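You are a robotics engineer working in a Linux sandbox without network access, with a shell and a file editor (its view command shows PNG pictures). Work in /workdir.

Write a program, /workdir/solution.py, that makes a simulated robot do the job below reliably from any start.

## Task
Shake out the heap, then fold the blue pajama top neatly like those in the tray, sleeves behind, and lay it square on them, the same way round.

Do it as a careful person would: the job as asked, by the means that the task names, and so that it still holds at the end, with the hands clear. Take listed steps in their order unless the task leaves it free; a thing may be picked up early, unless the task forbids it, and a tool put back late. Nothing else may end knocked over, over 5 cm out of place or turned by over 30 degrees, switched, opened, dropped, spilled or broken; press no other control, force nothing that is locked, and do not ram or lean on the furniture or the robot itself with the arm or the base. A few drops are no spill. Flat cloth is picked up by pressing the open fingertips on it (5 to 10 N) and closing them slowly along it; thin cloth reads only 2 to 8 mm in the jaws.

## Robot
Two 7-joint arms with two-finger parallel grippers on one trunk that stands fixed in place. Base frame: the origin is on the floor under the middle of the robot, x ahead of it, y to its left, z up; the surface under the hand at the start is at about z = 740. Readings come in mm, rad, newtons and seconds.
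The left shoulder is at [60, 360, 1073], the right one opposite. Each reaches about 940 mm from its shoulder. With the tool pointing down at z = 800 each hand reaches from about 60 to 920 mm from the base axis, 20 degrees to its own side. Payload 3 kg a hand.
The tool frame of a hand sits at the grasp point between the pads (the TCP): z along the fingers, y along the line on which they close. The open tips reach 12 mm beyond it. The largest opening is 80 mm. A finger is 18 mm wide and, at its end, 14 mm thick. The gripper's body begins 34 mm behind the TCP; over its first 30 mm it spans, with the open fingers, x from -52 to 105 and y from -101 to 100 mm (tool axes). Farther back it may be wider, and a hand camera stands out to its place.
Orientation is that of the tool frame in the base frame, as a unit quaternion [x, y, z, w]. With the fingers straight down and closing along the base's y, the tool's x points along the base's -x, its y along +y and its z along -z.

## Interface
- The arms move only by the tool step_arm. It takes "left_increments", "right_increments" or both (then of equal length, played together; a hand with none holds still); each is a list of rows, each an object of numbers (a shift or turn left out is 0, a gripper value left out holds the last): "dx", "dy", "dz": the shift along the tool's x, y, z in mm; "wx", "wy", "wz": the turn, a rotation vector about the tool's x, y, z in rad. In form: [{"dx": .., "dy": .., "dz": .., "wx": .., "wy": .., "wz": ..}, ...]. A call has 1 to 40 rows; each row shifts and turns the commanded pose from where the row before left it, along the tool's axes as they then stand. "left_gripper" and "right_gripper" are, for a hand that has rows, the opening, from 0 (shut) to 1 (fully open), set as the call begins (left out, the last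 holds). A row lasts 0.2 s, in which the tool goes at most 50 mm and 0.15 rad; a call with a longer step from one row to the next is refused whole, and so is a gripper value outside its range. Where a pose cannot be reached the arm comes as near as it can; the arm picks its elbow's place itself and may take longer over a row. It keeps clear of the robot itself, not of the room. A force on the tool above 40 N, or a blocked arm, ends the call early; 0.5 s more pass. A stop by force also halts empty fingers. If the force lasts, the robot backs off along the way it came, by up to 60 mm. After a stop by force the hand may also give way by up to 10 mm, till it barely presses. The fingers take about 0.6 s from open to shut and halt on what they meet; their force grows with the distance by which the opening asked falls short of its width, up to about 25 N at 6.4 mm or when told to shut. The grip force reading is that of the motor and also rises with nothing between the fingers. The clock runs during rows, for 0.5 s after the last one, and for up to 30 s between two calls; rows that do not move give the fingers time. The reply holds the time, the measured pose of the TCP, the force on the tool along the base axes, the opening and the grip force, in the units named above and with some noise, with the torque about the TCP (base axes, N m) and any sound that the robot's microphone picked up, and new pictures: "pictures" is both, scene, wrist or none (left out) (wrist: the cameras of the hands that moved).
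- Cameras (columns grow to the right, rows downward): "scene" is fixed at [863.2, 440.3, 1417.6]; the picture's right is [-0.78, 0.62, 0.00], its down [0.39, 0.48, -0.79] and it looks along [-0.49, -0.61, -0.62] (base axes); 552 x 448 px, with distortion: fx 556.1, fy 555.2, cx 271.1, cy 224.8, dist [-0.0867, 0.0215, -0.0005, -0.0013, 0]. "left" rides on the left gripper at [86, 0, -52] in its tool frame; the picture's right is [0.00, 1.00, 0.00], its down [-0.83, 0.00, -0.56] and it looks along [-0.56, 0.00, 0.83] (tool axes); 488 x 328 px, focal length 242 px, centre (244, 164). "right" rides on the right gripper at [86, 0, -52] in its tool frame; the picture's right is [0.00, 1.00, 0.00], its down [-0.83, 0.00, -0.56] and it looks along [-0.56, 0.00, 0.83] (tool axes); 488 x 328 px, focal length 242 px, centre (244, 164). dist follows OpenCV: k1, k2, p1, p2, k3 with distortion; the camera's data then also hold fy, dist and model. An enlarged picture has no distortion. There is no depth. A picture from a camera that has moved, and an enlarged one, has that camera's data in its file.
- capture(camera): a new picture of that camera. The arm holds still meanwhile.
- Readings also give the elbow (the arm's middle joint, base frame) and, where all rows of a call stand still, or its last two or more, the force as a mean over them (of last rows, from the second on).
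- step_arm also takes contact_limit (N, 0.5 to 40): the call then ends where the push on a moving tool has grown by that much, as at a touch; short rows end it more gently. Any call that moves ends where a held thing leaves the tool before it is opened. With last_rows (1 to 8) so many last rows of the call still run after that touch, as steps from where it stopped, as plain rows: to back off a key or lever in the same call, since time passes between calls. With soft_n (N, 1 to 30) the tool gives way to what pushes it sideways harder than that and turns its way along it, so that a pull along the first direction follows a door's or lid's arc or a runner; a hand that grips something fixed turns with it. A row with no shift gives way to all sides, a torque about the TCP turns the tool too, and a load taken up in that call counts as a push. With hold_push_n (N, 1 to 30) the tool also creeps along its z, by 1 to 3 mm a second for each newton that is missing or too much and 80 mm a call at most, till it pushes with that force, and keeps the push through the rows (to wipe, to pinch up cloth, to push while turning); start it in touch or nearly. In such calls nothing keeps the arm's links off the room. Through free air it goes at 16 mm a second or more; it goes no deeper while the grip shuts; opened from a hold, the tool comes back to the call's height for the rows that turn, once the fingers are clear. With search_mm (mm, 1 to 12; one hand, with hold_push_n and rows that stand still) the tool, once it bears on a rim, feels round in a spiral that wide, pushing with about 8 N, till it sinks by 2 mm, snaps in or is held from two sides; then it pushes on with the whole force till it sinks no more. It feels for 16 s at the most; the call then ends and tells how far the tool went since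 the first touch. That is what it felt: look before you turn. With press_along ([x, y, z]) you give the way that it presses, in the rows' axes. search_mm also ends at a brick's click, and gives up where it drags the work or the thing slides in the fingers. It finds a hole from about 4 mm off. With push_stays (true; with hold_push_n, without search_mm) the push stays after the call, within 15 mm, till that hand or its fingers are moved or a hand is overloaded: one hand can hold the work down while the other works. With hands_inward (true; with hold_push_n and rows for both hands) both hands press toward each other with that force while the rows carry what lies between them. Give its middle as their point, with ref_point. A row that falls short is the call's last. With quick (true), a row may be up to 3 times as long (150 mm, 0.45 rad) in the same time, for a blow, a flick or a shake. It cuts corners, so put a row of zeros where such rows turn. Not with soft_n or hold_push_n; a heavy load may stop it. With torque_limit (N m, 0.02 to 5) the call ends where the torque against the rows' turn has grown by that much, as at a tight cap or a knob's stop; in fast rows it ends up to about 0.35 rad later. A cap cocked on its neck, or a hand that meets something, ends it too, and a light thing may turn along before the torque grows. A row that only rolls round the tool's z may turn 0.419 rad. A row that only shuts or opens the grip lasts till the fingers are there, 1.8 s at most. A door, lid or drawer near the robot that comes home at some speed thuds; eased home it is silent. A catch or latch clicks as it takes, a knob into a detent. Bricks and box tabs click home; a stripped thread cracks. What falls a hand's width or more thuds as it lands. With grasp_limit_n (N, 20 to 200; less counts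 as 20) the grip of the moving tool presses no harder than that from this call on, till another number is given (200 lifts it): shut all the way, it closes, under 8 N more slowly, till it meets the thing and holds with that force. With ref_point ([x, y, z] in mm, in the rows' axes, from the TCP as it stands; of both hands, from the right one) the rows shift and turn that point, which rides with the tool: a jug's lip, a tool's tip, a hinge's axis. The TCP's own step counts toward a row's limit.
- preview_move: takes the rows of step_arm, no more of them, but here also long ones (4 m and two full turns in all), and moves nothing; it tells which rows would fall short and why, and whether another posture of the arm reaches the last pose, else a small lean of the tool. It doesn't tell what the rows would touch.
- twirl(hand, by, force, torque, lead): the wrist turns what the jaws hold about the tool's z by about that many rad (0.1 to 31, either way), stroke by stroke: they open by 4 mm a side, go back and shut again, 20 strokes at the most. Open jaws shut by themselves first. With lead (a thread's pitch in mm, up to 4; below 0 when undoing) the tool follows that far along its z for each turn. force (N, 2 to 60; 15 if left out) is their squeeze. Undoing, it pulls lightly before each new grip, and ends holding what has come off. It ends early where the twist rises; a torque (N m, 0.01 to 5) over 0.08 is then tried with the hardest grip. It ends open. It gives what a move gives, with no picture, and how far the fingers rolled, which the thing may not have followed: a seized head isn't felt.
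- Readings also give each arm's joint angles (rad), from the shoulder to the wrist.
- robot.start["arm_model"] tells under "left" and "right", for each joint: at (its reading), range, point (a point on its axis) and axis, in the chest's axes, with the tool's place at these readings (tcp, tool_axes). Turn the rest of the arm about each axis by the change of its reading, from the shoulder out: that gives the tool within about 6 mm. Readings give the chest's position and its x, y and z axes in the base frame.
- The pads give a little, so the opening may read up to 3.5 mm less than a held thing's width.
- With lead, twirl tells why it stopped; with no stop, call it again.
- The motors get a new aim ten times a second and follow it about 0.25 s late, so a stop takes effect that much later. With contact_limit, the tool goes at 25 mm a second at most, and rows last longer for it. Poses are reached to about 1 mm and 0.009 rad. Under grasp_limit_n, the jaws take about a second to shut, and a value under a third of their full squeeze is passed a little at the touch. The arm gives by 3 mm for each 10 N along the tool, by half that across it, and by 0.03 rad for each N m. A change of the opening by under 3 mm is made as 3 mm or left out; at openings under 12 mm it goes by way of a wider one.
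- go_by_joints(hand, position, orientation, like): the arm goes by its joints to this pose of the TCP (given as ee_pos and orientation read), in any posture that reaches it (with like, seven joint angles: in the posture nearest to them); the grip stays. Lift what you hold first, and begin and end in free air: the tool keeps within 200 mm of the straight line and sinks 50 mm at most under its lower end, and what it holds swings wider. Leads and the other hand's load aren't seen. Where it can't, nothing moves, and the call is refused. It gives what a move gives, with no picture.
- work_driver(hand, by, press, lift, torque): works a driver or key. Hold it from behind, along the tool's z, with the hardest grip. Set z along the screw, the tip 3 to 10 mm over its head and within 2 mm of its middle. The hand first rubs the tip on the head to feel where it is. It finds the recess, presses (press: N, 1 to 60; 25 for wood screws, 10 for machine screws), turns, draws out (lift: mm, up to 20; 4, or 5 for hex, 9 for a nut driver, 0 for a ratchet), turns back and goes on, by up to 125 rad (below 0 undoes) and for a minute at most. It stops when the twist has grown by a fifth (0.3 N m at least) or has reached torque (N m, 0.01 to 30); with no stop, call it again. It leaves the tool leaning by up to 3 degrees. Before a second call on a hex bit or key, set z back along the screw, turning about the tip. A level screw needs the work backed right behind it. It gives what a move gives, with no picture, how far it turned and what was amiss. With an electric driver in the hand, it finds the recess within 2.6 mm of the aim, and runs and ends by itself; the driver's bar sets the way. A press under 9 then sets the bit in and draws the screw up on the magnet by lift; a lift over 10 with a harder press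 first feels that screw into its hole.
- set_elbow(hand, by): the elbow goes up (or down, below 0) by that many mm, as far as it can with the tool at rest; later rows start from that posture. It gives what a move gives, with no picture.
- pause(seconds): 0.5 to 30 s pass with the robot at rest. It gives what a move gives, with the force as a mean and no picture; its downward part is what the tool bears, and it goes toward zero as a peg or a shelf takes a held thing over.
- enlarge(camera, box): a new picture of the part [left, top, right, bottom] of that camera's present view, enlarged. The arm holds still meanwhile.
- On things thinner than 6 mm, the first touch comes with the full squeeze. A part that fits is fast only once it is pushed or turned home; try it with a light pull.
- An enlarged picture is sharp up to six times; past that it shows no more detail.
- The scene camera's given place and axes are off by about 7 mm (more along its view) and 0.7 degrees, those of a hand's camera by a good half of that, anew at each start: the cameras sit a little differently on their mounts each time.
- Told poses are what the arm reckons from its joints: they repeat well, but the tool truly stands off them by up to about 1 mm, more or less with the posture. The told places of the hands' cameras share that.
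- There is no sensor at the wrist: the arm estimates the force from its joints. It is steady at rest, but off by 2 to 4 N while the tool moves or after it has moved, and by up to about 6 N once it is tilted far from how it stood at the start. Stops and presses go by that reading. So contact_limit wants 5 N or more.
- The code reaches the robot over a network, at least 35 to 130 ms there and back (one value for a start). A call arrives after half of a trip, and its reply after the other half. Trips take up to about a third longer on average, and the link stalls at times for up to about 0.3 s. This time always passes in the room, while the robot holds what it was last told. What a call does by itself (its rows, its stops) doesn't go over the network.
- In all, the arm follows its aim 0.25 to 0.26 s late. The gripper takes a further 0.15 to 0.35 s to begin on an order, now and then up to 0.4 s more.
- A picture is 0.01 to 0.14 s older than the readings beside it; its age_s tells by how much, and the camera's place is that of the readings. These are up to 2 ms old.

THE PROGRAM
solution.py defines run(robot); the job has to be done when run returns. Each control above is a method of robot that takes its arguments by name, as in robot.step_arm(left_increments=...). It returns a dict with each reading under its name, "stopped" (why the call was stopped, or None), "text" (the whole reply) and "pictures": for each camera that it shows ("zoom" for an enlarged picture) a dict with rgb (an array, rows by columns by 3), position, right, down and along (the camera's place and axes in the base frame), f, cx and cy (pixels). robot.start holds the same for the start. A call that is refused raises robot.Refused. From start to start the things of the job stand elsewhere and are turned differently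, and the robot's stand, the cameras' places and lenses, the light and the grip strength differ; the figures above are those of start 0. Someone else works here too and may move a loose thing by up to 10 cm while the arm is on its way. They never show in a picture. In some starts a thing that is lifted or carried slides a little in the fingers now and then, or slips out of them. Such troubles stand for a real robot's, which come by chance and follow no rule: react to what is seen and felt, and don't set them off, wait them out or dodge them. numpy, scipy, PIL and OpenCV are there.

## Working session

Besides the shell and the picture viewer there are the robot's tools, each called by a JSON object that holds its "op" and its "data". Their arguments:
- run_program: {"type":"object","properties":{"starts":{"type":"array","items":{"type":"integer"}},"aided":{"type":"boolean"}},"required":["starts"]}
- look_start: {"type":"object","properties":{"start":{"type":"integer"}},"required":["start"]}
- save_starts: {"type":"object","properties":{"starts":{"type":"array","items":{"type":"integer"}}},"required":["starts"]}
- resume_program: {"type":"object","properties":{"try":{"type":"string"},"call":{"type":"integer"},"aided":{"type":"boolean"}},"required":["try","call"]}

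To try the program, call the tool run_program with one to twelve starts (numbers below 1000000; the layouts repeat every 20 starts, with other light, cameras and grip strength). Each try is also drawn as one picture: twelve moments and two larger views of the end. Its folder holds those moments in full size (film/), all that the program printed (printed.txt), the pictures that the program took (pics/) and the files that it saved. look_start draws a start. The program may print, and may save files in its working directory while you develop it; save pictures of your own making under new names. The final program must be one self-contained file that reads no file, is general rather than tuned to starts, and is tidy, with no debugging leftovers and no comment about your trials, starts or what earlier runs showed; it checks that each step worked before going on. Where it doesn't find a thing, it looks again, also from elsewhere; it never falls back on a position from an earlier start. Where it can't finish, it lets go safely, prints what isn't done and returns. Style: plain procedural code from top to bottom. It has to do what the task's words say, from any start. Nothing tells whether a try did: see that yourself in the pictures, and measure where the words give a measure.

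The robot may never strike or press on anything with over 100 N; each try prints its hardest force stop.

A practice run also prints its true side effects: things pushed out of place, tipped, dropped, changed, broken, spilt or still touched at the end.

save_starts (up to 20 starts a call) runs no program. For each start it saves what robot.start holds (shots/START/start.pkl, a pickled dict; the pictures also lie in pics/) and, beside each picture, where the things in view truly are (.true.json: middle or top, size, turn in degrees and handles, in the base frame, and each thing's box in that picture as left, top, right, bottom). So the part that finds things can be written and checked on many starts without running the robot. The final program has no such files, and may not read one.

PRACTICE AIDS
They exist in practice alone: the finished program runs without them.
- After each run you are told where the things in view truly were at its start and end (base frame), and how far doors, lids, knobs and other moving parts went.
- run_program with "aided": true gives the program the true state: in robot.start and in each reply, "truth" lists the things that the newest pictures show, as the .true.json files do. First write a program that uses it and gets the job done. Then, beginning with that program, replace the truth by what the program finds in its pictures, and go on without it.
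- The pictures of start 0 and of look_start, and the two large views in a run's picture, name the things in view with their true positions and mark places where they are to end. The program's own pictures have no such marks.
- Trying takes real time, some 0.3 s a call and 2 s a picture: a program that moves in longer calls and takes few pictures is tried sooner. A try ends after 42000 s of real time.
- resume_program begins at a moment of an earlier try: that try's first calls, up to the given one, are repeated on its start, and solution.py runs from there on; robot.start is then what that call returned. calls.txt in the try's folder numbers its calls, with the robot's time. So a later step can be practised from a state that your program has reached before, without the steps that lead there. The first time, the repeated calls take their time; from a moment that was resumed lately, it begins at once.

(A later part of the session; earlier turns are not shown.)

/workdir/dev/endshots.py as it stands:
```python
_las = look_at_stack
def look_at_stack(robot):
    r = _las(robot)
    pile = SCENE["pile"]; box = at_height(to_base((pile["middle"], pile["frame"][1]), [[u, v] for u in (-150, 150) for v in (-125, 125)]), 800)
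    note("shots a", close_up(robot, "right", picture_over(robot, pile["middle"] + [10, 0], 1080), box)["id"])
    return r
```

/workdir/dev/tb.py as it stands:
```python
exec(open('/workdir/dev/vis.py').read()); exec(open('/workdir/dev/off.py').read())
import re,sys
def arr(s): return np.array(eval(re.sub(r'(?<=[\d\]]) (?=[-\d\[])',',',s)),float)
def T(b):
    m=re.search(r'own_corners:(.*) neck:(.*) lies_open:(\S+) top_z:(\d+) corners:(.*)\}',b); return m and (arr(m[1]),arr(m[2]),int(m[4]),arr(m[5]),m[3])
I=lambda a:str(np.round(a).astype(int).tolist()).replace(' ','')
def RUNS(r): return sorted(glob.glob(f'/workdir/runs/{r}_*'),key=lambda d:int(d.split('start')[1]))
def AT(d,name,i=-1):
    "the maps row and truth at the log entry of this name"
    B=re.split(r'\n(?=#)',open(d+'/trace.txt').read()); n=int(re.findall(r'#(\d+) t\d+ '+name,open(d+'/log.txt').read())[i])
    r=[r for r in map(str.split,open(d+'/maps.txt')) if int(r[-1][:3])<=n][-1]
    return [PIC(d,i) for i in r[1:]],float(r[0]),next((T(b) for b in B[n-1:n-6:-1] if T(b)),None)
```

```bash
cd /workdir && cat src/c_see.py src/d_look.py
```

```text
# ---------------------------------------------------------------- seeing

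def project(picture, points):
    ray = np.asarray(points, float) - picture["position"]
    depth = np.maximum(ray @ picture["along"], 1.0)
    return np.stack([picture["cx"] + picture["f"] * (ray @ picture["right"]) / depth,
                     picture["cy"] + picture["f"] * (ray @ picture["down"]) / depth], -1)


def top_view(picture, z):
    """A hand camera's picture drawn on the map at height z, and where on the map it has a free view."""
    pixels = project(picture, np.dstack([MAP_XY, np.full(MAP_XY.shape[:2], z)])).astype(np.float32)
    column, row = pixels[..., 0], pixels[..., 1]
    rows, columns = picture["rgb"].shape[:2]
    seen = (column > 1) & (column < columns - 2) & (row > 1) & (row < rows - 2)
    seen &= (row - picture["cy"]) / picture["f"] < 0.25  # the fingers fill the picture's foot
    rgb = cv2.remap(cv2.GaussianBlur(picture["rgb"], (0, 0), 0.7), column, row, cv2.INTER_LINEAR)
    return rgb.astype(np.float32), seen


def is_blue(rgb):
    return (rgb[..., 2] > 1.13 * rgb[..., 0] + 2) & (rgb[..., 1] > 1.04 * rgb[..., 0])


def red_patch(picture, z):
    """The largest red patch of a picture on the map, and whether it is wholly in view."""
    rgb, seen = top_view(picture, z)
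    tint = rgb / np.median(picture["rgb"][:220].reshape(-1, 3), axis=0)
    patch = largest_patch((tint[..., 0] > 1.4 * tint[..., 1]) & (tint[..., 2] > 0.8 * tint[..., 1])
                          & (tint[..., 0] > 0.42) & seen)
    return patch, bool(seen[ndimage.binary_dilation(patch, iterations=2)].all())


def largest_patch(mask):
    labels, count = ndimage.label(ndimage.binary_opening(mask))
    if count == 0:
        return np.zeros_like(mask)
    return ndimage.binary_fill_holes(labels == 1 + np.argmax(np.bincount(labels.ravel())[1:]))


def area(mask):
    return float(mask.sum()) * CELL ** 2


def border(mask):
    """The outline of a patch on the map, as points in order."""
    contours, _ = cv2.findContours(mask.astype(np.uint8), cv2.RETR_EXTERNAL, cv2.CHAIN_APPROX_NONE)
    cells = max(contours, key=len)[:, 0]
    return MAP_XY[cells[:, 1], cells[:, 0]]


def sample(image, xy):
    cells = (np.asarray(xy, float).reshape(-1, 2) - MAP_XY[0, 0]) / CELL
    return ndimage.map_coordinates(np.asarray(image, np.float32), cells.T, order=1, mode="nearest")


def map_cloth(pictures, z):
    """The blue top on the map, with the yellow chest print that it encloses; None if the pictures don't show it."""
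    covered = np.ones(MAP_XY.shape[:2], bool)
    in_view = np.zeros_like(covered)
    yellow = np.zeros_like(covered)
    for picture in pictures:
        rgb, seen = top_view(picture, z)
        covered &= is_blue(rgb) | ~seen
        yellow |= (rgb[..., 1] > 1.25 * rgb[..., 2]) & seen
        in_view |= seen
    mask = largest_patch(ndimage.binary_closing(covered & in_view, iterations=2))
    if area(mask) < 4000:
        return None
    depth = ndimage.distance_transform_edt(mask) - ndimage.distance_transform_edt(~mask)
    return {"mask": mask, "depth": (depth * CELL).astype(np.float32), "border": border(mask),
            "middle": MAP_XY[mask].mean(0), "z": z, "print": yellow & mask,
            "whole": bool(in_view[ndimage.binary_dilation(mask, iterations=3)].all())}


def fit_cut(cloth):
    """The frame in which the top's cut agrees best with the cloth's outline."""
    half = np.vstack([along_line(part) for part in OUTLINE.values()])
    points = np.vstack([half, half[::-1] * [1, -1]])
    step, reach = 3 * CELL, 48
    near_edge = np.exp(-0.5 * (cloth["depth"][::3, ::3] / 8) ** 2)
    near_edge = np.pad(near_edge, reach).astype(np.float32)
    inside = np.pad(cloth["mask"][::3, ::3], reach).astype(np.float32)
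    centre = np.array([LENGTH / 2, 0])
    best = (-1.0, None)
    for angle in range(0, 360, 3):
        cells = np.round(to_base((0, angle), points - centre) / step).astype(np.int32) + reach
        line = np.zeros((2 * reach + 1,) * 2, np.float32)
        np.add.at(line, (cells[:, 0], cells[:, 1]), 1 / len(cells))
        shape = cv2.fillPoly(np.zeros_like(line), [cells[:, ::-1].copy()], 1 / float(inside.sum()))
        score = cv2.matchTemplate(near_edge, line, cv2.TM_CCORR) + cv2.matchTemplate(inside, shape, cv2.TM_CCORR)
        if score.max() > best[0]:
            i, j = np.unravel_index(score.argmax(), score.shape)
            best = (score.max(), (MAP_XY[3 * i, 3 * j], angle))
    middle, angle = best[1]
    return settle(cloth, (to_base((middle, angle), -centre), angle), points)


def settle(cloth, frame, points, scale=8.0):
    """Shift and turn a frame a little so that these (u, v) come to lie on the cloth's edge."""
    centre = points.mean(0)

    def misses(p):
        return sample(cloth["depth"], to_base((p[:2], p[2]), points - centre)).astype(float)

    def slopes(p):
        return np.stack([misses(p + nudge) - misses(p - nudge) for nudge in 0.5 * np.eye(3)], -1)

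    fit = optimize.least_squares(misses, np.r_[to_base(frame, centre), frame[1]], slopes, loss="arctan", f_scale=scale).x
    return to_base((fit[:2], fit[2]), -centre), wrap(fit[2])


def refit(cloth, frame, side):
    """The top's frame when only this side of it still lies spread."""
    points = np.vstack([along_line(OUTLINE[part]) * [1, half] for part in ("yoke", "side", "hem") for half in (1, -1)])
    points = points[points[:, 1] * side > -60]
    return settle(cloth, settle(cloth, frame, points, 30.0), points)


def agreement(cloth, frame, part, sides=(1, -1)):
    """The share of a part of the cut's outline that the cloth's edge follows."""
    points = np.vstack([along_line(OUTLINE[part]) * [1, side] for side in sides])
    return float(np.mean(np.abs(sample(cloth["depth"], to_base(frame, points))) < LEEWAY[part]))


def sleeve_share(cloth, frame, side):
    """How much of a spread sleeve's area lies outside the body on this side."""
    u, v = to_frame(frame, MAP_XY[cloth["mask"]]).T
    return area((side * v > HALF_WIDTH + 8) & (u < 230)) / 6000


def face_up(cloth):
    return area(cloth["print"]) > 1200


def centred(cloth, packet):
    """Whether the top's front shows in the middle of the packet, going by the chest print below the collar."""
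    return face_up(cloth) and abs(to_frame(packet["frame"], MAP_XY[cloth["print"]].mean(0))[1] - PRINT_ASIDE) < 22


def mismatch(cloth, picture, spot):
    """The share of the cloth around a spot on which a new picture and the map disagree."""
    rgb, seen = top_view(picture, cloth["z"])
    seen &= np.linalg.norm(MAP_XY - spot, axis=-1) < 60
    blue = is_blue(rgb) | cloth["print"]
    return area((blue ^ cloth["mask"]) & seen) / max(area((blue | cloth["mask"]) & seen), 1)


def outside(packet, points):
    """How far the points lie outside a folded garment's rectangle."""
    uv = to_frame((packet["middle"], packet["frame"][1]), points)
    return (np.abs(uv) - [packet["length"] / 2, packet["width"] / 2]).max(-1)


def map_pile(pictures):
    """The top garment of the pile, from two views: its frame, its size and the height of its outline; or None."""
    rays = []
    for picture in pictures:
        patch, whole = red_patch(picture, TABLE_Z)
        if area(patch) < 20000 or not whole:
            return None
        foot = MAP_XY[patch].mean(0)
        rays.append((foot, (picture["position"][:2] - foot) / (picture["position"][2] - TABLE_Z)))
    slant = rays[0][1] - rays[1][1]
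    z = TABLE_Z + float(np.clip((rays[1][0] - rays[0][0]) @ slant / (slant @ slant), 10, 150))
    patch, _ = red_patch(pictures[-1], z)
    middle, _, angle = cv2.minAreaRect(border(patch).astype(np.float32))
    frames = [(np.array(middle), angle + turn) for turn in (0, 90, 180, 270)]
    return {**measure_packet(patch, max(frames, key=lambda frame: neck_depth(patch, frame))[1]), "z": z}


def neck_depth(mask, frame):
    """How far the middle of the patch's low-u end lies behind the two collar tips."""
    u, v = to_frame(frame, MAP_XY[mask]).T
    return u[np.abs(v) < 15].min() - max(u[v > 25].min(), u[v < -25].min())


def measure_packet(mask, angle):
    """The rectangle of a folded garment whose u runs roughly along angle, and what sticks out of it."""
    points = MAP_XY[mask]
    frame = (points.mean(0), angle)
    for _ in range(3):
        u, v = to_frame(frame, points).T
        at = np.linspace(u.min() + 0.22 * np.ptp(u), u.max() - 0.1 * np.ptp(u), 21)
        edges = np.array([[v[np.abs(u - a) < 2].min(), v[np.abs(u - a) < 2].max()] for a in at])
        slope = np.median((edges[10:] - edges[:-10]).mean(1)) / (at[10] - at[0])
        frame = (frame[0], frame[1] + np.degrees(np.arctan(slope)))
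    low, high = np.median(edges, axis=0)
    frame = (to_base(frame, [u.min(), (low + high) / 2]), wrap(frame[1]))
    u, v = to_frame(frame, points).T
    ends = [u[np.abs(v - a) < 2].max() for a in np.linspace(-0.4, 0.4, 17) * (high - low)]
    length = float(np.median(ends))
    return {"frame": frame, "middle": to_base(frame, [length / 2, 0]), "length": length, "width": float(high - low),
            "excess": float(max(np.abs(v).max() - (high - low) / 2, u.max() - length)),
            "fill": area(mask) / (length * (high - low))}


def lies_ready(cloth, frame):
    """Whether the top lies flat and face down, turned so that the hands can fold it."""
    flat = all(agreement(cloth, frame, part) > 0.65 for part in LEEWAY)
    return flat and not face_up(cloth) and 40 < SIDE[SCENE["tray side"]] * frame[1] < 92


def neat_frame(cloth, frame, folds):
    """The top's frame, found anew, if it lies as it should after so many folds; else None."""
    pile, side = SCENE["pile"], SIDE[SCENE["tray side"]]
    if folds == 0:
        frame = fit_cut(cloth)
        return frame if lies_ready(cloth, frame) else None
    if folds == 1:
        frame = refit(cloth, frame, -side)
        folded_in = (side * to_frame(frame, cloth["border"])[:, 1]).max() < pile["width"] / 2 + 33
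        note("half", frame, (side * to_frame(frame, cloth["border"])[:, 1]).max())
        return frame if folded_in and agreement(cloth, frame, "side", [-side]) > 0.5 else None
    packet = measure_packet(cloth["mask"], frame[1])
    note("strip" if folds == 2 else "packet", packet)
    right_length = packet["length"] > LENGTH - 30 if folds == 2 else -26 < packet["length"] - pile["length"] < 18
    return packet["frame"] if right_length and abs(packet["width"] - pile["width"]) < 32 and packet["excess"] < 25 else None


def table_edge(picture, start, direction):
    """The first straight edge that runs across the table, going from start in this direction."""
    rgb, seen = top_view(picture, TABLE_Z)
    uv = np.stack(np.meshgrid(np.arange(0, 440, 2), np.arange(-150, 150, 2), indexing="ij"), -1)
    points = to_base((start, direction), uv)
    shade = np.stack([np.log(sample(rgb[..., i], points) + 10).reshape(uv.shape[:2]) for i in range(3)], -1)
    change = np.percentile(np.abs(shade[4:] - shade[:-4]).max(-1), 35, axis=1)
    ends = (change > 0.13) | (sample(seen, points).reshape(uv.shape[:2])[4:].mean(1) < 0.7)
    return to_base((start, direction), [2 * np.argmax(np.r_[ends, True]) + 4, 0])



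# ---------------------------------------------------------------- looking

def close_up(robot, hand, picture, points):
    """An enlarged picture of the part of a hand camera's view that holds these points."""
    pixels = project(picture, points)
    rows, columns = picture["rgb"].shape[:2]
    low = np.clip(pixels.min(0) - 12, 0, [columns - 60, rows - 60])
    high = np.clip(pixels.max(0) + 12, low + 60, [columns, rows])
    return robot.enlarge(camera=hand, box=[int(value) for value in (*low, *high)])["pictures"]["zoom"]


def ground(spots):
    """The height of what the cloth lies on at these spots: the pile or the table."""
    return np.where(outside(SCENE["pile"], spots) < 35, SCENE["top"], TABLE_Z)


def look_at_cloth(robot, near, thickness=4):
    """Map the top with both hand cameras from above, from other places too if it isn't wholly in view."""
    others = [(560, 0), (560, 200), (560, -200)]
    cloth = None
    for _ in range(4):
        x, y = np.clip(near, [480, -130], [560, 130])
        poses = {hand: np.array([x, y + 165 * SIDE[hand], 1170, -90 * SIDE[hand], 0,
                                 np.clip((near[1] - y) / 9, -20, 20) + 8 * SIDE[hand]]) for hand in HANDS}
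        move(robot, poses, grip=80)
        pictures = {hand: robot.capture(camera=hand)["pictures"][hand] for hand in HANDS}
        cloth = map_cloth([pictures[hand] for hand in HANDS], TABLE_Z + thickness)
        if cloth and cloth["whole"]:
            z = ground(cloth["middle"]) + thickness
            edge = np.c_[cloth["border"], np.full(len(cloth["border"]), z)]
            cloth = map_cloth([close_up(robot, hand, pictures[hand], edge) for hand in HANDS], z) or cloth
            break
        near = cloth["middle"] if cloth else others.pop() if others else near
    if cloth is None or cloth["middle"][0] < SCENE["edge"]:
        raise RuntimeError("the blue top is nowhere to be seen on the table")
    return cloth


def picture_over(robot, point, z):
    """A hand camera's picture from above a point, with the other hand out of the way."""
    hand = "left" if point[1] > 0 else "right"
    x = np.clip(point[0] + 60, 400, 620)
    move(robot, {**parked(), hand: np.array([x, point[1], z, 0, (point[0] + 60 - x) / 7 - 26, 0])}, grip=80)
    return robot.capture(camera=hand)["pictures"][hand]


def look_at_pile(robot, near=None):
    """Find the pile and measure it from two places."""
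    searches = [(440, -360), (640, -360), (440, 300), (640, 300)]
    while True:
        if near is not None:
            pictures = [picture_over(robot, near + [0, np.sign(near[1]) * dy], 1050) for dy in (-140, 20)]
            pile = map_pile(pictures)
            if pile and pile["fill"] > 0.85:
                return {**pile, "picture": pictures[-1]}
        if not searches:
            raise RuntimeError("the pile in the tray is nowhere to be seen")
        patch, _ = red_patch(picture_over(robot, searches.pop(0), 1170), TABLE_Z + 40)
        near = MAP_XY[patch].mean(0) if area(patch) > 8000 else None


def look_at_stack(robot):
    """The top on the pile, seen from over two corners: its map, its measures and its overhang.

    The overhang tells how far it reaches past the pile at the collar, on one side, at the fold and on the other side.
    """
    pile = SCENE["pile"]
    frame, size = (pile["middle"], pile["frame"][1]), np.array([pile["length"], pile["width"]])
    pictures = [picture_over(robot, to_base(frame, 0.3 * size * sign), 1080) for sign in (1, -1)]
    cloth = map_cloth(pictures, pile["z"] + 15)
    if cloth is None or outside(pile, cloth["middle"]) > 0:
        raise RuntimeError("the top is not on the pile")
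    around = (np.abs(outside(pile, MAP_XY) - 80) < 50) & (MAP_XY[..., 0] > SCENE["edge"])
    note("bare", [area(red_patch(picture, pile["z"])[0] & around) for picture in pictures])
    if min(area(red_patch(picture, pile["z"])[0] & around) for picture in pictures) > 1200:
        raise RuntimeError("the pile has moved from under the top")
    packet = measure_packet(cloth["mask"], frame[1])
    uv = to_frame(frame, cloth["border"])
    overhang = np.r_[-uv.min(0), uv.max(0)] - np.r_[size, size] / 2 - PILE_RIM
    note("final", packet, area(cloth["print"]), "off", overhang)
    return cloth, packet, overhang


def feel_height(robot, hand, pile):
    """The height of the pile's top, by a light touch."""
    above = {hand: easy_pose(hand, [*pile["middle"], pile["z"] + 52], heading(pile["middle"] - SHOULDER[hand][:2]))}
    move(robot, raised(above, 25), above, grip=40)
    press(robot, [hand], 7)
    top = pose_of(hand)[2] - FINGERTIP
    move(robot, raised(above, 100))
    return top


def survey(robot):
    """Find the pile, the table's near edge and how far to each side the arms have room."""
    pile = look_at_pile(robot)
    tray_side, free_side = HANDS if pile["middle"][1] > 0 else HANDS[::-1]
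    top = feel_height(robot, tray_side, pile)
    beside = pile["middle"] + [0, 190 * SIDE[tray_side]]
    limit = np.clip(table_edge(pile["picture"], beside, 90 * SIDE[tray_side])[1], beside[1] - 90, beside[1] + 90)
    start = np.array([500.0, 250 * SIDE[free_side]])
    picture = picture_over(robot, [440, 280 * SIDE[free_side]], 1170)
    SCENE.update({"pile": pile, "top": top, "tray side": tray_side, "edge": table_edge(picture, start, 180)[0],
                  tray_side: limit, free_side: table_edge(picture, start, 90 * SIDE[free_side])[1]})
    note("scene", SCENE)
```

```bash
cd /workdir && cat src/e_work.py
```

```text
# ---------------------------------------------------------------- handling cloth

def holds(hand):
    return 0.5 < NOW[hand + "_finger_gap"] < 22


def at_height(spots, z):
    return np.c_[spots, np.broadcast_to(z, len(spots))]


def left_first(spots):
    """The order in which two spots go to the left and the right hand."""
    return np.argsort(-np.asarray(spots) @ unit(90 + 18 * SIDE[SCENE["tray side"]]))


def swing(start, end):
    """Pairs of places that lead from one pair to another while the line between them turns evenly."""
    spans = [pair[0] - pair[1] for pair in (start, end)]
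    turn = wrap(heading(spans[1]) - 90) - wrap(heading(spans[0]) - 90)
    count = int(max(abs(turn) / 25, np.linalg.norm(end - start, axis=1).max() / 150)) + 1
    places = []
    for share in np.arange(1, count + 1) / count:
        span = np.r_[to_base((0, share * turn), spans[0][:2]), share * spans[1][2]]
        places.append(((1 - share) * start + share * end).mean(0) + np.outer([0.5, -0.5], span))
    return places


def trail(ends, drops, direction, surface, drag):
    """Five pairs of places that trail hanging cloth down onto a surface, in a direction, till the hands are at their ends.

    drops tells how far the cloth hangs down below each hand; drag is how far it slides on the surface.
    """
    least = min(drops)
    more = np.asarray(drops) - least
    places = []
    for to_go, to_drag, slope in ((1, 1, 90), (0.85, 0.5, 85), (0.5, 0.25, 70), (0.25, 0.25, 45), (0, 0, 0)):
        back = least * to_go + min(drag * to_drag, drag * to_go) + more * (1 - unit(slope)[0])
        places.append(at_height(ends - np.outer(back, unit(direction)), surface + 25 + (least - 20) * to_go + more * unit(slope)[1]))
    return places


def leave(place, direction, strokes, sink=0):
    """Two pairs of places: the open fingers stroke the pinched edge out, and rise."""
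    stroked = place + np.outer(strokes, np.r_[unit(direction), 0]) - [0, 0, sink]
    return [stroked, stroked + np.outer([35, -35], normed(place[0] - place[1])) + [0, 0, 100]]


def pinch(robot, cloth, poses, opening, thickness):
    """Check from close by that the cloth is still there, press the open fingertips on it and close them along it."""
    move(robot, {hand: backed_off(pose) for hand, pose in poses.items()}, grip=opening)
    for hand, pose in poses.items():
        if mismatch(cloth, robot.capture(camera=hand)["pictures"][hand], pose[:2]) > 0.42:
            raise RuntimeError("the top no longer lies where it was seen")
    for push in (7, 9, 10):
        move(robot, raised(poses, 25 + thickness), raised(poses, thickness), step=30)
        reading = press(robot, poses, push)
        hold_still(robot, poses, 1, hold_push_n=reading, grip=0)
        poses = {hand: pose + np.r_[5 * normed(cloth["middle"] - pose[:2]), 0, 0, 0, 0]
                 for hand, pose in poses.items() if not holds(hand)}
        if not poses:
            return
        note("miss", *poses)
        opening = min(opening + 12, 70)
        move(robot, raised(poses, 25), step=30, grip=12)
        hold_still(robot, poses, 1, grip=opening)
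    raise RuntimeError("the fingers closed on no cloth")


def carry(robot, waypoints, step):
    move(robot, *waypoints, step=step, grip=0)
    if not all(holds(hand) for hand in waypoints[0]):
        raise RuntimeError("the cloth slipped out of the fingers")


def let_go(robot, waypoints, opening):
    hold_still(robot, waypoints[0], 1, grip=opening)
    move(robot, *waypoints, step=25)


def shake(robot, hands):
    poses = {hand: pose_of(hand) for hand in hands}
    across = 25 * unit(heading(pose_of("left") - pose_of("right")) + 90)
    beats = [[*across, 70], [0, 0, -15]] * 3 + [[0, 0, 0]]
    stopped = play(robot, {hand: [shifted(poses, beat)[hand] for beat in beats] for hand in hands}, quick=True)
    if stopped:
        raise RuntimeError(stopped)


def on_table(spot):
    """The spot, moved in if it is too near the table's edge to pinch there."""
    return np.array([max(spot[0], SCENE["edge"] + 28), spot[1]])


def inside_tip(cloth, tip, inset):
    points = MAP_XY[cloth["mask"]]
    return on_table(tip + inset * unit(heading(points[np.linalg.norm(points - tip, axis=1) < 45].mean(0) - tip)))


def corner_near(cloth, point, outward, inset):
    """A place to pinch: inset from the cloth's tip that points toward the heading outward near the given point."""
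    edge = cloth["border"]
    distance = np.linalg.norm(edge - point, axis=1)
    edge = edge[distance < distance.min() + 45]
    return inside_tip(cloth, edge[np.argmax(edge @ unit(outward))], inset)


def edge_spot(cloth, point, outward, inset):
    """A place to pinch: inset from where the line through the point leaves the cloth toward the heading outward."""
    u, v = to_frame((point, outward), MAP_XY[cloth["mask"]]).T
    return on_table(point + (u[np.abs(v) < np.abs(v).min() + 3].max() - inset) * unit(outward))


def hem_corner(cloth, frame, side):
    return corner_near(cloth, to_base(frame, [LENGTH, side * HALF_WIDTH]), frame[1] + 45 * side, 23)


# ---------------------------------------------------------------- shaking out

def room_left(points):
    """How far the points keep from the tray and from the table's edges."""
    from_walls = np.minimum(SCENE["left"] - points[..., 1], points[..., 1] - SCENE["right"]) - 170
    return np.minimum.reduce([outside(SCENE["pile"], points) - 48, from_walls, points[..., 0] - SCENE["edge"]]).min(-1)


def free_lane():
    """The y nearest to the robot's middle at which the top has room to lie spread."""
    return min(range(-300, 301, 10), key=lambda y: abs(y) - 10 * min(0, room_left(
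        np.array([[x, y + dy] for x in (360, 440, 520, 600) for dy in (-230, 0, 230)]))))


def far_or_near(hand, places, far=760):
    distance = np.linalg.norm(places[..., :2] - SHOULDER[hand][:2], axis=-1)
    return np.sum(beyond(distance, np.asarray(far), 35) + beyond(distance, 400, -40), -1)


def plan_spread(grips, drops, direction):
    """Where to lay the top down flat so that it has room and both hands reach all that they have to.

    grips are the (u, v) that the hands hold, direction is the way it is trailed, from its u axis.
    """
    origins = MAP_XY[::6, ::6].reshape(-1, 1, 2)
    outline = along_line(np.vstack([WORKING_ROOM, WORKING_ROOM[::-1] * [1, -1]]), 20)
    best = (np.inf, None)
    for angle in SIDE[SCENE["tray side"]] * np.arange(48, 86, 3):
        places = trail(to_base((0, angle), grips), drops, angle + direction, TABLE_Z, 50)
        cost = (np.maximum(25 - room_left(origins + to_base((0, angle), outline)), 0) / 10) ** 3
        cost += beyond(abs(angle), 51, 22) + beyond(np.abs(origins[:, 0, 1]), 220, 120)
        for i, hand in enumerate(HANDS):
            side_grip = CUFF_GRIP if SIDE[hand] * angle < 0 else HEM_GRIP
            folding = to_base((0, angle), [side_grip, side_grip * [1, -1], [LENGTH - 15, 70 * SIDE[hand]]])
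            cost += far_or_near(hand, origins + [*folding, places[0][i, :2], places[-1][i, :2]], [770, 770, 715, 770, 770])
        if cost.min() < best[0]:
            best = (cost.min(), (origins[cost.argmin(), 0], angle))
    return best[1]


def spread_by(robot, cloth, frame, spots, drops, direction):
    """Pick the top up at two spots, shake it and trail it down flat; returns where, or None if out of reach."""
    order = left_first(spots)
    spots, drops = np.array(spots)[order], np.array(drops)[order]
    grips = to_frame(frame, spots)
    mirror = np.sign(grips[0, 1] - grips[1, 1]) if direction == 0 else -1 if face_up(cloth) else 1
    goal = plan_spread(grips * [1, mirror], drops, direction * mirror)
    way = goal[1] + direction * mirror
    laying = trail(to_base(goal, grips * [1, mirror]), drops, way, TABLE_Z, 50)
    lifting = [at_height(spots, ground(spots) + 14), at_height(spots, ground(spots) + 60)]
    lifting += swing(lifting[-1] + [0, 0, 150], at_height(laying[2][:, :2], laying[0][:, 2] + 20))
    course = plan_course(lifting + laying + leave(laying[-1], way, 24), frame[1] + 90, 25)
    note("spread", goal, grips)
    if course is None:
        return None
    pinch(robot, cloth, course[0], 32, 10)
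    carry(robot, course[1:-7], 42)
    shake(robot, HANDS)
    carry(robot, course[-7:-6], 42)
    carry(robot, course[-6:-2], 40)
    let_go(robot, course[-2:], 20)
    return to_base(goal, [LENGTH / 2, 0])


def spread_by_side(robot, cloth, frame):
    """Spread the top by the cuff and the hem corner of the side that lies better, so that it ends face down."""
    side = max((1, -1), key=lambda side: sleeve_share(cloth, frame, side) + 2 * agreement(cloth, frame, "side", [side])
               + 0.3 * side * unit(frame[1] + 90)[0])
    spots = [corner_near(cloth, to_base(frame, [88, side * 222]), frame[1] + 125 * side, 20), hem_corner(cloth, frame, side)]
    return spread_by(robot, cloth, frame, spots, np.abs(to_frame(frame, spots)[:, 1]) + 235, 90 * side)


def outer_tips(cloth, turn):
    """Two tips of crumpled cloth: those farthest apart or, on every other turn, one of them and the tip farthest aside."""
    edge = cloth["border"][cloth["border"][:, 0] > SCENE["edge"]]
    apart = spatial.distance.cdist(edge, edge)
    tips = edge[list(np.unravel_index(apart.argmax(), apart.shape))]
    aside = edge[np.argmax(np.abs(to_frame((tips[0], heading(tips[1] - tips[0])), edge)[:, 1]))]
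    if turn % 2:
        tips[np.argmin(np.linalg.norm(tips - aside, axis=1))] = aside
    return tips[np.argsort(-tips[:, 1])]


def shake_out_heap(robot, cloth, tips):
    """Take crumpled cloth by two tips, pull it taut in the air, shake it and trail it down; returns where, or None."""
    spots = np.array([inside_tip(cloth, tip, 24) for tip in tips])
    half = max(np.linalg.norm(tips[0] - tips[1]) / 2 - 30, 95)
    y = free_lane()

    def abreast(x, z):
        return np.array([[x, y + half, z], [x, y - half, z]])

    def held_at(x, z):
        return {hand: easy_pose(hand, place, -90 * SIDE[hand]) for hand, place in zip(HANDS, abreast(x, z))}

    lifting = [at_height(spots, ground(spots) + 14), at_height(spots, ground(spots) + 94), abreast(560, 1170)]
    course = plan_course(lifting, heading(tips[0] - tips[1]) - 90, 30)
    if course is None:
        return None
    pinch(robot, cloth, course[0], 50, 25)
    carry(robot, course[1:] + [held_at(560, 1170)], 42)
    for _ in range(3):
        before, half = half, 280
        play(robot, rows_through([held_at(560, 1170)], 10), contact_limit=5)
        half = (pose_of("left")[1] - pose_of("right")[1]) / 2 - 5
        carry(robot, [held_at(560, 1170)], 42)
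        if half > 190 or half < before + 6:
            break
    shake(robot, HANDS)
    x = max(SCENE["edge"] + 50, 350)
    laying = [held_at(min(x + 410, 770), 1170), held_at(x + 350, 1090), held_at(x + 300, 1020), held_at(x + 20, TABLE_Z + 40)]
    half -= 10
    carry(robot, laying + [held_at(x, TABLE_Z + 30)], 42)
    let_go(robot, [held_at(x - 20, TABLE_Z + 30), held_at(x - 10, TABLE_Z + 125)], 26)
    return np.array([x + 140, y])


def hang_out(robot, cloth):
    """Lift tangled cloth with one hand by its far tip, shake it and trail it out; returns where."""
    edge = cloth["border"]
    x, y = edge.T
    cost = beyond(y, SCENE["left"] - 200, 20) + beyond(y, SCENE["right"] + 200, -20)
    cost -= x / 50 + np.linalg.norm(edge - cloth["middle"], axis=1) / 25
    costs = {hand: cost + far_or_near(hand, edge[:, None]) - SIDE[hand] * (y - free_lane() / 2) / 300 for hand in HANDS}
    hand = min(HANDS, key=lambda hand: costs[hand].min())
    spot = inside_tip(cloth, edge[costs[hand].argmin()], 20)
    move(robot, parked(np.clip(spot[1] - 100 * SIDE[hand], *sorted([0, -180 * SIDE[hand]]))), grip=80)
    pinch(robot, cloth, {hand: easy_pose(hand, np.r_[spot, ground(spot) + 14], heading(spot - SHOULDER[hand][:2]))}, 44, 25)
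    return trail_with_one_hand(robot, hand)


def trail_with_one_hand(robot, hand):
    """Shake the cloth that hangs from one hand and trail it aslant over the middle of the table; returns where."""
    y, start = free_lane(), pose_of(hand)
    arm = np.array([720, y - 40 * SIDE[hand]]) - SHOULDER[hand][:2]
    far = SHOULDER[hand][:2] + min(np.linalg.norm(arm), 760) * normed(arm)
    near = np.array([max(SCENE["edge"] + 60, 370), y + 190 * SIDE[hand]])
    places = [[*start[:2], max(start[2], 1000)], [*far, 1240], [*near, TABLE_Z + 40], [*near, TABLE_Z + 160]]
    yaws = [start[3]] + [-45 * SIDE[hand]] * 3
    course = [{hand: easy_pose(hand, place, yaw)} for place, yaw in zip(places, yaws)]
    move(robot, {other: pose for other, pose in parked(far[1] / 2 - 80 * SIDE[hand]).items() if other != hand}, grip=80)
    carry(robot, course[:2], 42)
    shake(robot, [hand])
    carry(robot, course[2:3], 42)
    let_go(robot, course[3:], 40)
    return (far + near) / 2


def spread_out(robot, near, folded):
    """Shake the top out till it lies flat and face down; returns its map and frame."""
    hangs, shakes, spreads = (0, 2, 1) if folded else (0, 0, 0)
    for _ in range(12):
        cloth = look_at_cloth(robot, near)
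        frame, size = fit_cut(cloth), area(cloth["mask"])
        hem, body = agreement(cloth, frame, "hem"), agreement(cloth, frame, "side")
        note("state", frame, size, area(cloth["print"]), hem, body, agreement(cloth, frame, "yoke"), hangs, shakes, spreads)
        if spreads and lies_ready(cloth, frame):
            return cloth, frame
        likeness = (hem + body) * (spreads < 3 and size > 60000)
        side_turned_in = spreads == 1 and body < 0.65 and size > 88000
        near = None
        if likeness > 1.0 and abs(frame[1]) < 100 and (face_up(cloth) or side_turned_in):
            near = spread_by_side(robot, cloth, frame)
        if near is None and likeness > 1.3:
            near = spread_by(robot, cloth, frame, [hem_corner(cloth, frame, side) for side in (1, -1)], [LENGTH - 15] * 2, 0)
        if near is not None:
            spreads += 1
        elif shakes < 2 and hangs % 2 == 0:
            near = shake_out_heap(robot, cloth, outer_tips(cloth, shakes))
            shakes += 1
        if near is None:
            near = hang_out(robot, cloth)
            hangs, shakes, spreads = hangs + 1, 0, 0
    raise RuntimeError("the top would not lie flat")


# ---------------------------------------------------------------- folding

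def turn_over(robot, cloth, spots, radii, strokes, inward, opening, thickness):
    """Pinch an edge at two spots and turn it over a crease that lies radii inward of them."""
    order = left_first(spots)
    spots, radii, strokes = spots[order], radii[order] - opening / 2, np.array(strokes)[order]
    places = [at_height(spots + np.outer(radii * (1 - unit(angle)[0]), unit(inward)),
                        TABLE_Z + 14 + 0.75 * radii * unit(angle)[1] + (8 + 2 * thickness) * angle / 180)
              for angle in (0, 35, 70, 110, 145, 180)]
    course = plan_course(places + leave(places[-1], inward, strokes, 4), inward, 8, turning=False)
    if course is None:
        raise RuntimeError("the edge to be folded is out of reach")
    pinch(robot, cloth, course[0], opening, thickness)
    carry(robot, course[1:-2], 20)
    let_go(robot, course[-2:], 20)


def fold_side(robot, cloth, frame, side, crease):
    """Fold one side with its sleeve onto the back, that far from the middle at the shoulder and nearer at the hem."""
    outward = frame[1] + 90 * side
    cuff = corner_near(cloth, to_base(frame, [100, side * 222]), outward + 5 * side, 20)
    spots = np.array([edge_spot(cloth, spot, outward, 14) for spot in (cuff, hem_corner(cloth, frame, side))])
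    u, v = to_frame(frame, spots).T
    creases = crease - 18 * (u - 100) / 315
    turn_over(robot, cloth, spots, side * v - creases, [0, 35], outward + 180, 32, 4)


def fold_hem(robot, cloth, strip):
    """Fold the lower half up onto the back."""
    frame = strip["frame"]
    flanks = [edge_spot(cloth, to_base(frame, [strip["length"] - 25, 0]), frame[1] + turn, 20) for turn in (90, -90)]
    half = max(np.linalg.norm(flanks[0] - flanks[1]), HANDS_APART) / 2
    spots = np.array([edge_spot(cloth, to_base((np.mean(flanks, 0), frame[1]), [0, v]), frame[1], 9) for v in (half, -half)])
    turn_over(robot, cloth, spots, to_frame(frame, spots)[:, 0] - SCENE["pile"]["length"] - 4, [30, 30], frame[1] + 180, 44, 8)


def fold(robot, cloth, frame):
    """Fold the near side, the far side and the lower half, each again if it didn't take; returns the map and frame."""
    folds, near_side, half = 0, SIDE[SCENE["tray side"]], SCENE["pile"]["width"] / 2
    for _ in range(6):
        try:
            if folds == 0:
                fold_side(robot, cloth, frame, near_side, half + 6)
            elif folds == 1:
                fold_side(robot, cloth, frame, -near_side, half - 3)
            else:
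                fold_hem(robot, cloth, measure_packet(cloth["mask"], frame[1]))
        except RuntimeError:
            note("MISHAP", traceback.format_exc().split("RuntimeError: ")[-1][:200].strip())
            let_go_safely(robot)
        cloth = look_at_cloth(robot, cloth["middle"], 4 if folds < 2 else 8)
        onward = neat_frame(cloth, frame, folds + 1)
        frame, folds = (onward, folds + 1) if onward else (neat_frame(cloth, frame, folds), folds)
        if folds == 3:
            return cloth, frame
        if frame is None:
            break
    raise RuntimeError("the top did not fold neatly")


# ---------------------------------------------------------------- stacking

def lay_on_pile(robot, cloth, packet):
    """Lift the packet by the corners of its fold, let it hang and trail it onto the pile, collar first and face up."""
    pile = SCENE["pile"]
    half, drop = max(packet["width"] / 2 - 24, HANDS_APART / 2), packet["length"] + 17
    spots = to_base(packet["frame"], [[packet["length"] - 5, v] for v in (half, -half)])
    spots = spots[left_first(spots)]
    taut = spots + np.outer([3, -3], normed(spots[0] - spots[1]))
    way = pile["frame"][1]
    ends = to_base((pile["middle"], way), [[packet["length"] / 2 - 26, side * (half + 3)] for side in (-1, 1)])
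    for drag in (-5, -15, -25):
        laying = trail(ends, [drop] * 2, way, SCENE["top"] + 12, drag)
        if max(np.linalg.norm(place - SHOULDER[hand]) for hand, place in zip(HANDS, laying[0])) < REACH - 40:
            break
    peel, floor, top = -drop * unit(packet["frame"][1]), ground(spots), SCENE["top"] + drop + 49
    lifting = [at_height(spots, floor + 14), at_height(taut + 0.2 * peel, floor + 0.55 * drop), at_height(taut + 0.6 * peel, top)]
    lifting += swing(lifting[-1], at_height(laying[0][:, :2], top))
    course = plan_course(lifting + laying + leave(laying[-1], way, 20, -3), packet["frame"][1] + 180, 8)
    if course is None:
        raise RuntimeError("the pile is out of reach")
    note("carry", drag, course[0], course[-7], course[-3])
    pinch(robot, cloth, course[0], 48, 10)
    carry(robot, course[1:3], 25)
    for poses in course[3:-7]:
        carry(robot, [poses], 30)
    hold_still(robot, HANDS, 3)
    carry(robot, course[-7:-2], 20)
    let_go(robot, course[-2:], 20)


def stack(robot, cloth, frame):
    """Lay the packet on the pile, and try again as long as a mishap leaves it folded on the table."""
    for _ in range(3):
        SCENE["pile"] = look_at_pile(robot, SCENE["pile"]["middle"])
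        cloth = look_at_cloth(robot, cloth["middle"], 8)
        try:
            lay_on_pile(robot, cloth, measure_packet(cloth["mask"], frame[1]))
            return
        except RuntimeError:
            note("MISHAP", traceback.format_exc().split("RuntimeError: ")[-1][:200].strip())
            cloth = look_at_cloth(robot, let_go_safely(robot), 8)
        if outside(SCENE["pile"], cloth["middle"]) < 0:
            return
        if neat_frame(cloth, frame, 3) is None:
            break
    raise RuntimeError("the folded top did not get onto the pile")


def smooth(robot, packet, end):
    """Press the open fingertips on the top on the pile; stroke it smooth and square toward its fold (1) or collar (-1)."""
    pile, hand = SCENE["pile"], SCENE["tray side"]
    way = pile["frame"][1]
    u, least = (packet["length"] - 50, 15) if end > 0 else (70, 6)
    spot = to_base(packet["frame"], [u, 0])
    aside = np.clip(-1.3 * to_frame(pile["frame"], spot)[1], -24, 24)
    ahead = np.clip(2 * end * (pile["middle"] - packet["middle"]) @ unit(way), least + 0.4 * abs(aside), 30)
    lean = np.interp(np.linalg.norm(spot - SHOULDER[hand][:2]), [250, 380], [30, 0])
    start = {hand: np.r_[spot, SCENE["top"] + 38, wrap(way, 180), lean * unit(way)]}
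    note("slide", spot, [ahead, aside, 0, end])
    move(robot, raised(start, 70), raised(start, 20), start, grip=78)
    reading = press(robot, [hand], 6)
    stroked = {hand: pose_of(hand) + [*to_base((0, way), [end * ahead, aside]), 0, 0.4 * end * aside, 0, 0]}
    play(robot, rows_through([stroked], 6), hold_push_n=reading)
    move(robot, raised(stroked, 70))


def size_error(packet):
    return max(abs(packet[measure] - SCENE["pile"][measure] - 2 * PILE_RIM) for measure in ("length", "width"))


def square_up(robot):
    """Smooth the top on the pile and check how it lies."""
    cloth, packet, overhang = look_at_stack(robot)
    for end in (1, -1, 1, -1):
        if size_error(packet) > 50:
            break
        smooth(robot, packet, end)
        cloth, packet, overhang = look_at_stack(robot)
        if end < 0 and np.abs(overhang).max() < 16:
            break
    if not centred(cloth, packet) or packet["excess"] > 15 or size_error(packet) > 25:
        raise RuntimeError("the top on the pile is not folded neatly")
    if np.abs(overhang).max() > 24:
        raise RuntimeError("the top does not lie square on the pile")


# ---------------------------------------------------------------- the job

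def let_go_safely(robot):
    """After a mishap: lay down what a hand still holds, and lift both hands clear; returns where to look next."""
    near = np.array([560, 0])
    try:
        keeper = next((hand for hand in HANDS if holds(hand) and pose_of(hand)[2] > TABLE_Z + 180), None)
        free = [hand for hand in HANDS if hand != keeper]
        hold_still(robot, free, 1, grip=50)
        apart = 25 * normed((pose_of("left") - pose_of("right"))[:2])
        move(robot, {hand: pose_of(hand) + [*apart * SIDE[hand], max(950 - pose_of(hand)[2], 0), 0, 0, 0] for hand in free})
        if keeper:
            near = trail_with_one_hand(robot, keeper)
        move(robot, parked(), grip=80)
    except (RuntimeError, robot.Refused):
        hold_still(robot, HANDS, 1, grip=50)
        play(robot, rows_through([raised({hand: pose_of(hand) for hand in HANDS}, 80)], 30))
    return near


def run(robot):
    NOW.update(robot.start)
    SCENE.clear()
    near, folded = np.array([560, 0]), False
    for _ in range(5):
        try:
            if not SCENE:
                survey(robot)
            elif outside(SCENE["pile"], MAP_XY[look_at_cloth(robot, near)["mask"]]).min() > 0:
                SCENE["pile"] = look_at_pile(robot, SCENE["pile"]["middle"])
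            cloth, frame = spread_out(robot, near, folded)
            folded = True
            cloth, frame = fold(robot, cloth, frame)
            stack(robot, cloth, frame)
            square_up(robot)
            move(robot, parked())
            print("The top is folded and lies on the pile.")
            return
        except (RuntimeError, ValueError, robot.Refused) as mishap:
            lacking = str(mishap)
            note("MISHAP", lacking[:200])
            near = let_go_safely(robot)
    print(f"The job is not done: {lacking}.")
```

```bash
cd /workdir && ls runs/025_start207 | head -30; cat dev/story.py dev/top.py dev/build.py dev/hook.py
```

```text
calls.txt
film
film.png
log.txt
maps.txt
p004r.pkl
p004r.png
p006r.pkl
p006r.png
p008r.pkl
p008r.png
p024l.pkl
p024l.png
p026l.pkl
p026l.png
p027r.pkl
p027r.png
p028z.pkl
p028z.png
p029z.pkl
p029z.png
p031l.pkl
p031l.png
p032r.pkl
p032r.png
p051l.pkl
p051l.png
p052r.pkl
p052r.png
p053z.pkl
exec(open('/workdir/dev/tb.py').read())
for d in RUNS(sys.argv[1]):
    o=d.split('start')[1]+':'
    for l in open(d+'/log.txt'):
        n=l.split()[0]
        if m:=re.search(r' state \[\[.*?\] (\S+)\] (\d+) (\d+) (\S+) (\S+) (\S+) (\d) (\d) (\d)',l): o+=' [%s %dk%s %d%d%d]'%(n,int(m[2])/1000,'F'*(int(m[3])>1200),*[min(9,float(x)*10) for x in m.groups()[3:6]])
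        elif ' spread ' in l: o+='S'
        elif m:=re.search(r'(MISHAP|EXC|PRINT The job) (.*)',l): o+=' !%s %s!'%(n,m[2][:70])
        elif 'FAULT' in l: o+=' FAULT'
        elif ' miss ' in l: o+=' miss'
        elif m:=re.search(r' (strip|packet) .*length:(\d+) width:(\d+) excess:(\S+)',l): o+=' %sx%s/%.0f'%(m[2],m[3],float(m[4]))
        elif m:=re.search(r' final .*length:(\d+) width:(\d+) excess:(\S+).*off (.*)',l): o+=' =%sx%s/%.0f%s'%(m[1],m[2],float(m[3]),I(arr(m[4])))
        elif m:=re.search(r' plan (\S+)',l): o+=' noplan'*(float(m[1])>=9)
    print(o)
# top.py run [i,j,..] : states on the pile drawn in the pile's frame as the program measured it
exec(open('/workdir/dev/tb.py').read()); ims=[];labs=[]
sel=eval('[%s]'%sys.argv[2]) if len(sys.argv)>2 else [-1]
for d in RUNS(sys.argv[1]):
    log=open(d+'/log.txt').read(); M=re.findall(r'shots a (\S+)',log); k=int(d.split('start')[1])
    if not M: print(k,'none'); continue
    s=re.findall(r'pile:\{frame:\[\[.*?\] (\S+)\] middle:(\[.*?\])',log)[-1]; f=(arr(s[1]),LAY[k%20]['pile'][1]+180)
    for i in sel:
        p=PIC(d,M[min(i,len(M)-1)])
        XY=to_base(f,np.stack(np.meshgrid(np.arange(-140,150.),np.arange(-122,122.),indexing='ij'),-1)); q=project(p,np.dstack([XY,np.full(XY.shape[:2],800)])).astype(np.float32)
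        im=cv2.remap(p['rgb'],q[...,0],q[...,1],cv2.INTER_LINEAR)[...,::-1]; im=np.clip(im*(200/np.median(im[80:220,60:180,0])),0,255).astype(np.uint8).copy(); cv2.rectangle(im,(122-94,140-114),(122+94,140+114),(255,255,255))
        ims.append(im); labs.append('%d:%d'%(k,i))
    print(k,(re.search(r'tag:([^ }]*)',log) or '  ')[1],*['%sx%s e%s %s'%(a,b,c,I(arr(e))) if a else '>'+I(arr(g)[[0,1,3]]) for a,b,c,e,g in re.findall(r'final.*length:(\d+) width:(\d+) excess:(\S+).*off (\[.*?\])|slide \[.*?\] (\[.*?\])',log)],'miss' if 'miss' in log else '')
cv2.imwrite('/tmp/m.png',mont(ims,6,None,labs))
import glob,sys,re
s="".join(open(f).read() for f in sorted(glob.glob('/workdir/src/[a-y]_*.py')))
if sys.argv[1]=='final':
    s="".join(l for l in s.splitlines(True) if not re.match(r'\s*note\(',l) and '# DEV' not in l)
else:
    cams=re.search(r'CAMS = (.*)',open('/workdir/dev/base0.py').read()).group(1)
    s+=open('/workdir/dev/hook.py').read().replace('__CAMS__',cams)+open('/workdir/dev/P.py').read()+open('/workdir/dev/endshots.py').read()+open(sys.argv[1]).read()
open('/workdir/solution.py','w').write(s); compile(s,'solution.py','exec')


# ---- development wrapper
import pickle, time, traceback
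CAMS = __CAMS__
_T0 = time.time(); _N = [0]
def _f(a):
    if isinstance(a, dict): return "{" + " ".join(f"{k}:{_f(v)}" for k, v in a.items() if k not in ("mask", "depth", "border", "print", "cloth", "picture")) + "}"
    if isinstance(a, (list, tuple, np.ndarray)): return "[" + " ".join(_f(v) for v in a) + "]"
    if isinstance(a, (float, np.floating)): return ("%.2f" if abs(a) < 3 else "%.0f") % a if a else "0"
    return str(a)
def note(*a):
    open("log.txt", "a").write("#%d t%.0f " % (_N[0], NOW.get("clock", 0)) + " ".join(_f(x) for x in a) + "\n")
print = lambda *a: note("PRINT", *a)
class _Spy:
    def __init__(s, r): s.r = r; s.start = r.start; s.Refused = r.Refused
    def __getattr__(s, n):
        def call(**kw):
            out = getattr(s.r, n)(**kw); _N[0] += 1
            rows = max([len(v) for k, v in kw.items() if k.endswith("increments")] + [0])
            t = "#%d t%.1f r%.0f %s %d %s stop=%s\n" % (_N[0], out.get("clock", -1), time.time() - _T0, n, rows, _f({k: v for k, v in kw.items() if not k.endswith("increments")}), out["stopped"])
            if "left_ee_pos" in out and n not in ("capture", "enlarge"):
                for h in HANDS: t += "    %s %s F%s gap %s %s q%s el%s\n" % (h[0], out[h + "_ee_pos"], _f(out[h + "_contact_force"]), out[h + "_finger_gap"], out[h + "_grip_force"], np.round(out[h + "_joint angles"], 1).tolist(), _f(out[h + "_elbow"]))
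                t += "".join("    ! " + l + "\n" for l in out["text"].split("\n") if not l.startswith(("left_", "right_", "clock", "chest", "left joints", "right joints")))
            for b in out.get("truth") or []:
                if b["name"].startswith("blue"): t += "    T " + _f({k: b[k] for k in ("own_corners", "neck", "lies_open", "top_z", "corners")}) + "\n"
            open("trace.txt", "a").write(t)
            for c, p in (out.get("pictures") or {}).items():
                p["id"] = "%03d%s" % (_N[0], c[0])
                cv2.imwrite("p%s.png" % p["id"], p["rgb"][..., ::-1]); pickle.dump({k: v for k, v in p.items() if k != "rgb"}, open("p%s.pkl" % p["id"], "wb"))
            return out
        return call
_mc = map_cloth
def map_cloth(pictures, z):
    c = _mc(pictures, z)
    open("maps.txt", "a").write("%s %s\n" % (z, " ".join(p["id"] for p in pictures)))
    return c
_run = run
P = {}
def run(robot):
    NOW.update(robot.start)
    k = -1
    if "scene" in (robot.start.get("pictures") or {}):
        k = min(CAMS, key=lambda i: np.linalg.norm(robot.start["pictures"]["scene"]["position"] - CAMS[i]))
    for b in robot.start.get("truth") or []:
        if b["name"].startswith("blue") and k >= 0: k = int(np.argmin(np.linalg.norm(np.array([[562.0, 17.0], [662.0, 170.0], [642.0, -27.0], [686.0, -84.0], [694.0, 4.0], [623.0, -36.0], [651.0, 21.0], [652.0, -122.0], [704.0, -213.0], [664.0, 26.0], [648.0, 53.0], [679.0, 74.0], [630.0, 3.0], [656.0, -139.0], [656.0, -23.0], [686.0, 125.0], [710.0, 20.0], [641.0, 15.0], [707.0, -31.0], [745.0, 177.0]]) - b["centre"][:2], axis=1)))
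    P.update(variant(k)); note("variant", k, P)
    try: (globals().get("dev_run") or _run)(_Spy(robot))
    except Exception: note("EXC", traceback.format_exc()[-700:])
    note("real", time.time() - _T0)
```

```bash
cd /workdir && python3 dev/top.py 025 0,-1; grep -h scene runs/025*/log.txt | sed 's/.*length/length/' | cut -c1-200
```

```text
202 turn_3 231x188 e10 [5,-9,3,26] >[23,-19,1] 235x191 e5 [-6,-4,24,27] >[28,-21,-1] 246x183 e9 [9,1,16,15] 
203 lay_o1 227x182 e5 [-5,11,9,-4] >[20,12,1] 221x176 e11 [-22,8,18,2] >[30,6,-1] 233x174 e7 [-2,4,11,0] 
204 None 220x183 e10 [-3,-1,-1,18] >[18,-8,1] 221x184 e11 [-14,-3,13,23] >[26,-13,-1] 230x185 e8 [5,6,1,8] 
205 None 227x177 e16 [0,2,-1,11] >[17,4,1] 227x177 e17 [-6,4,7,10] >[11,1,-1] 232x179 e15 [1,1,2,15] 
206 lay_o2 219x184 e13 [-17,11,13,7] >[15,0,1] 220x183 e13 [-23,13,17,7] >[30,1,-1] 229x188 e12 [-5,13,9,9] 
207 None 235x185 e8 [13,-11,-1,22] >[21,-15,1] 234x185 e9 [-1,-5,14,21] >[16,-20,-1] 242x191 e11 [11,7,7,12] 
208 None 219x189 e10 [-8,-4,4,24] >[17,-6,1] 218x188 e11 [-18,-4,14,26] >[30,-14,-1] 220x186 e10 [2,2,-2,16] >[18,-8,1] 223x186 e11 [-8,2,6,18] >[16,-8,-1] 227x184 e11 [0,6,2,14] 
210 None 222x182 e10 [-12,5,9,11] >[16,-2,1] 219x181 e11 [-22,5,18,12] >[30,-4,-1] 226x178 e12 [1,4,4,8] 
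213 None 231x166 e13 [-3,13,10,-12] >[24,22,1] 219x165 e14 [-24,12,27,-8] >[30,18,-1] 236x168 e5 [-1,0,14,-6] 
214 turn_2 228x172 e4 [2,-5,3,3] >[15,0,1] 227x174 e6 [-5,-6,9,4] >[12,-6,-1] 236x175 e7 [6,-1,4,0] 
216 None 221x173 e9 [-10,1,5,0] >[16,2,1] 219x172 e9 [-20,1,13,0] >[30,2,-1] 228x171 e7 [2,-3,4,0] 
218 None 225x176 e8 [0,-6,4,12] >[18,-8,1] 226x180 e6 [-10,-4,12,10] >[20,-9,-1] 233x184 e5 [8,2,2,2] 
length:215 width:174 excess:5 fill:0.96 z:783} top:781 tray side:right edge:280 right:-634 left:686}
length:215 width:173 excess:5 fill:0.96 z:779} top:781 tray side:right edge:230 right:-727 left:590}
length:216 width:174 excess:5 fill:0.96 z:784} top:782 tray side:right edge:326 right:-648 left:652}
length:217 width:175 excess:5 fill:0.95 z:775} top:780 tray side:right edge:224 right:-637 left:584}
length:216 width:173 excess:4 fill:0.96 z:775} top:780 tray side:right edge:220 right:-601 left:686}
length:216 width:174 excess:4 fill:0.96 z:778} top:780 tray side:right edge:198 right:-633 left:592}
length:214 width:174 excess:4 fill:0.96 z:787} top:781 tray side:right edge:280 right:-771 left:492}
length:215 width:174 excess:4 fill:0.96 z:780} top:780 tray side:right edge:270 right:-644 left:686}
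length:215 width:173 excess:5 fill:0.97 z:781} top:780 tray side:right edge:280 right:-676 left:590}
length:217 width:177 excess:2.87 fill:0.95 z:777} top:780 tray side:right edge:202 right:-712 left:648}
length:216 width:176 excess:3 fill:0.96 z:781} top:779 tray side:right edge:328 right:-718 left:638}
length:214 width:174 excess:2.00 fill:0.95 z:789} top:779 tray side:right edge:228 right:-587 left:686}
```

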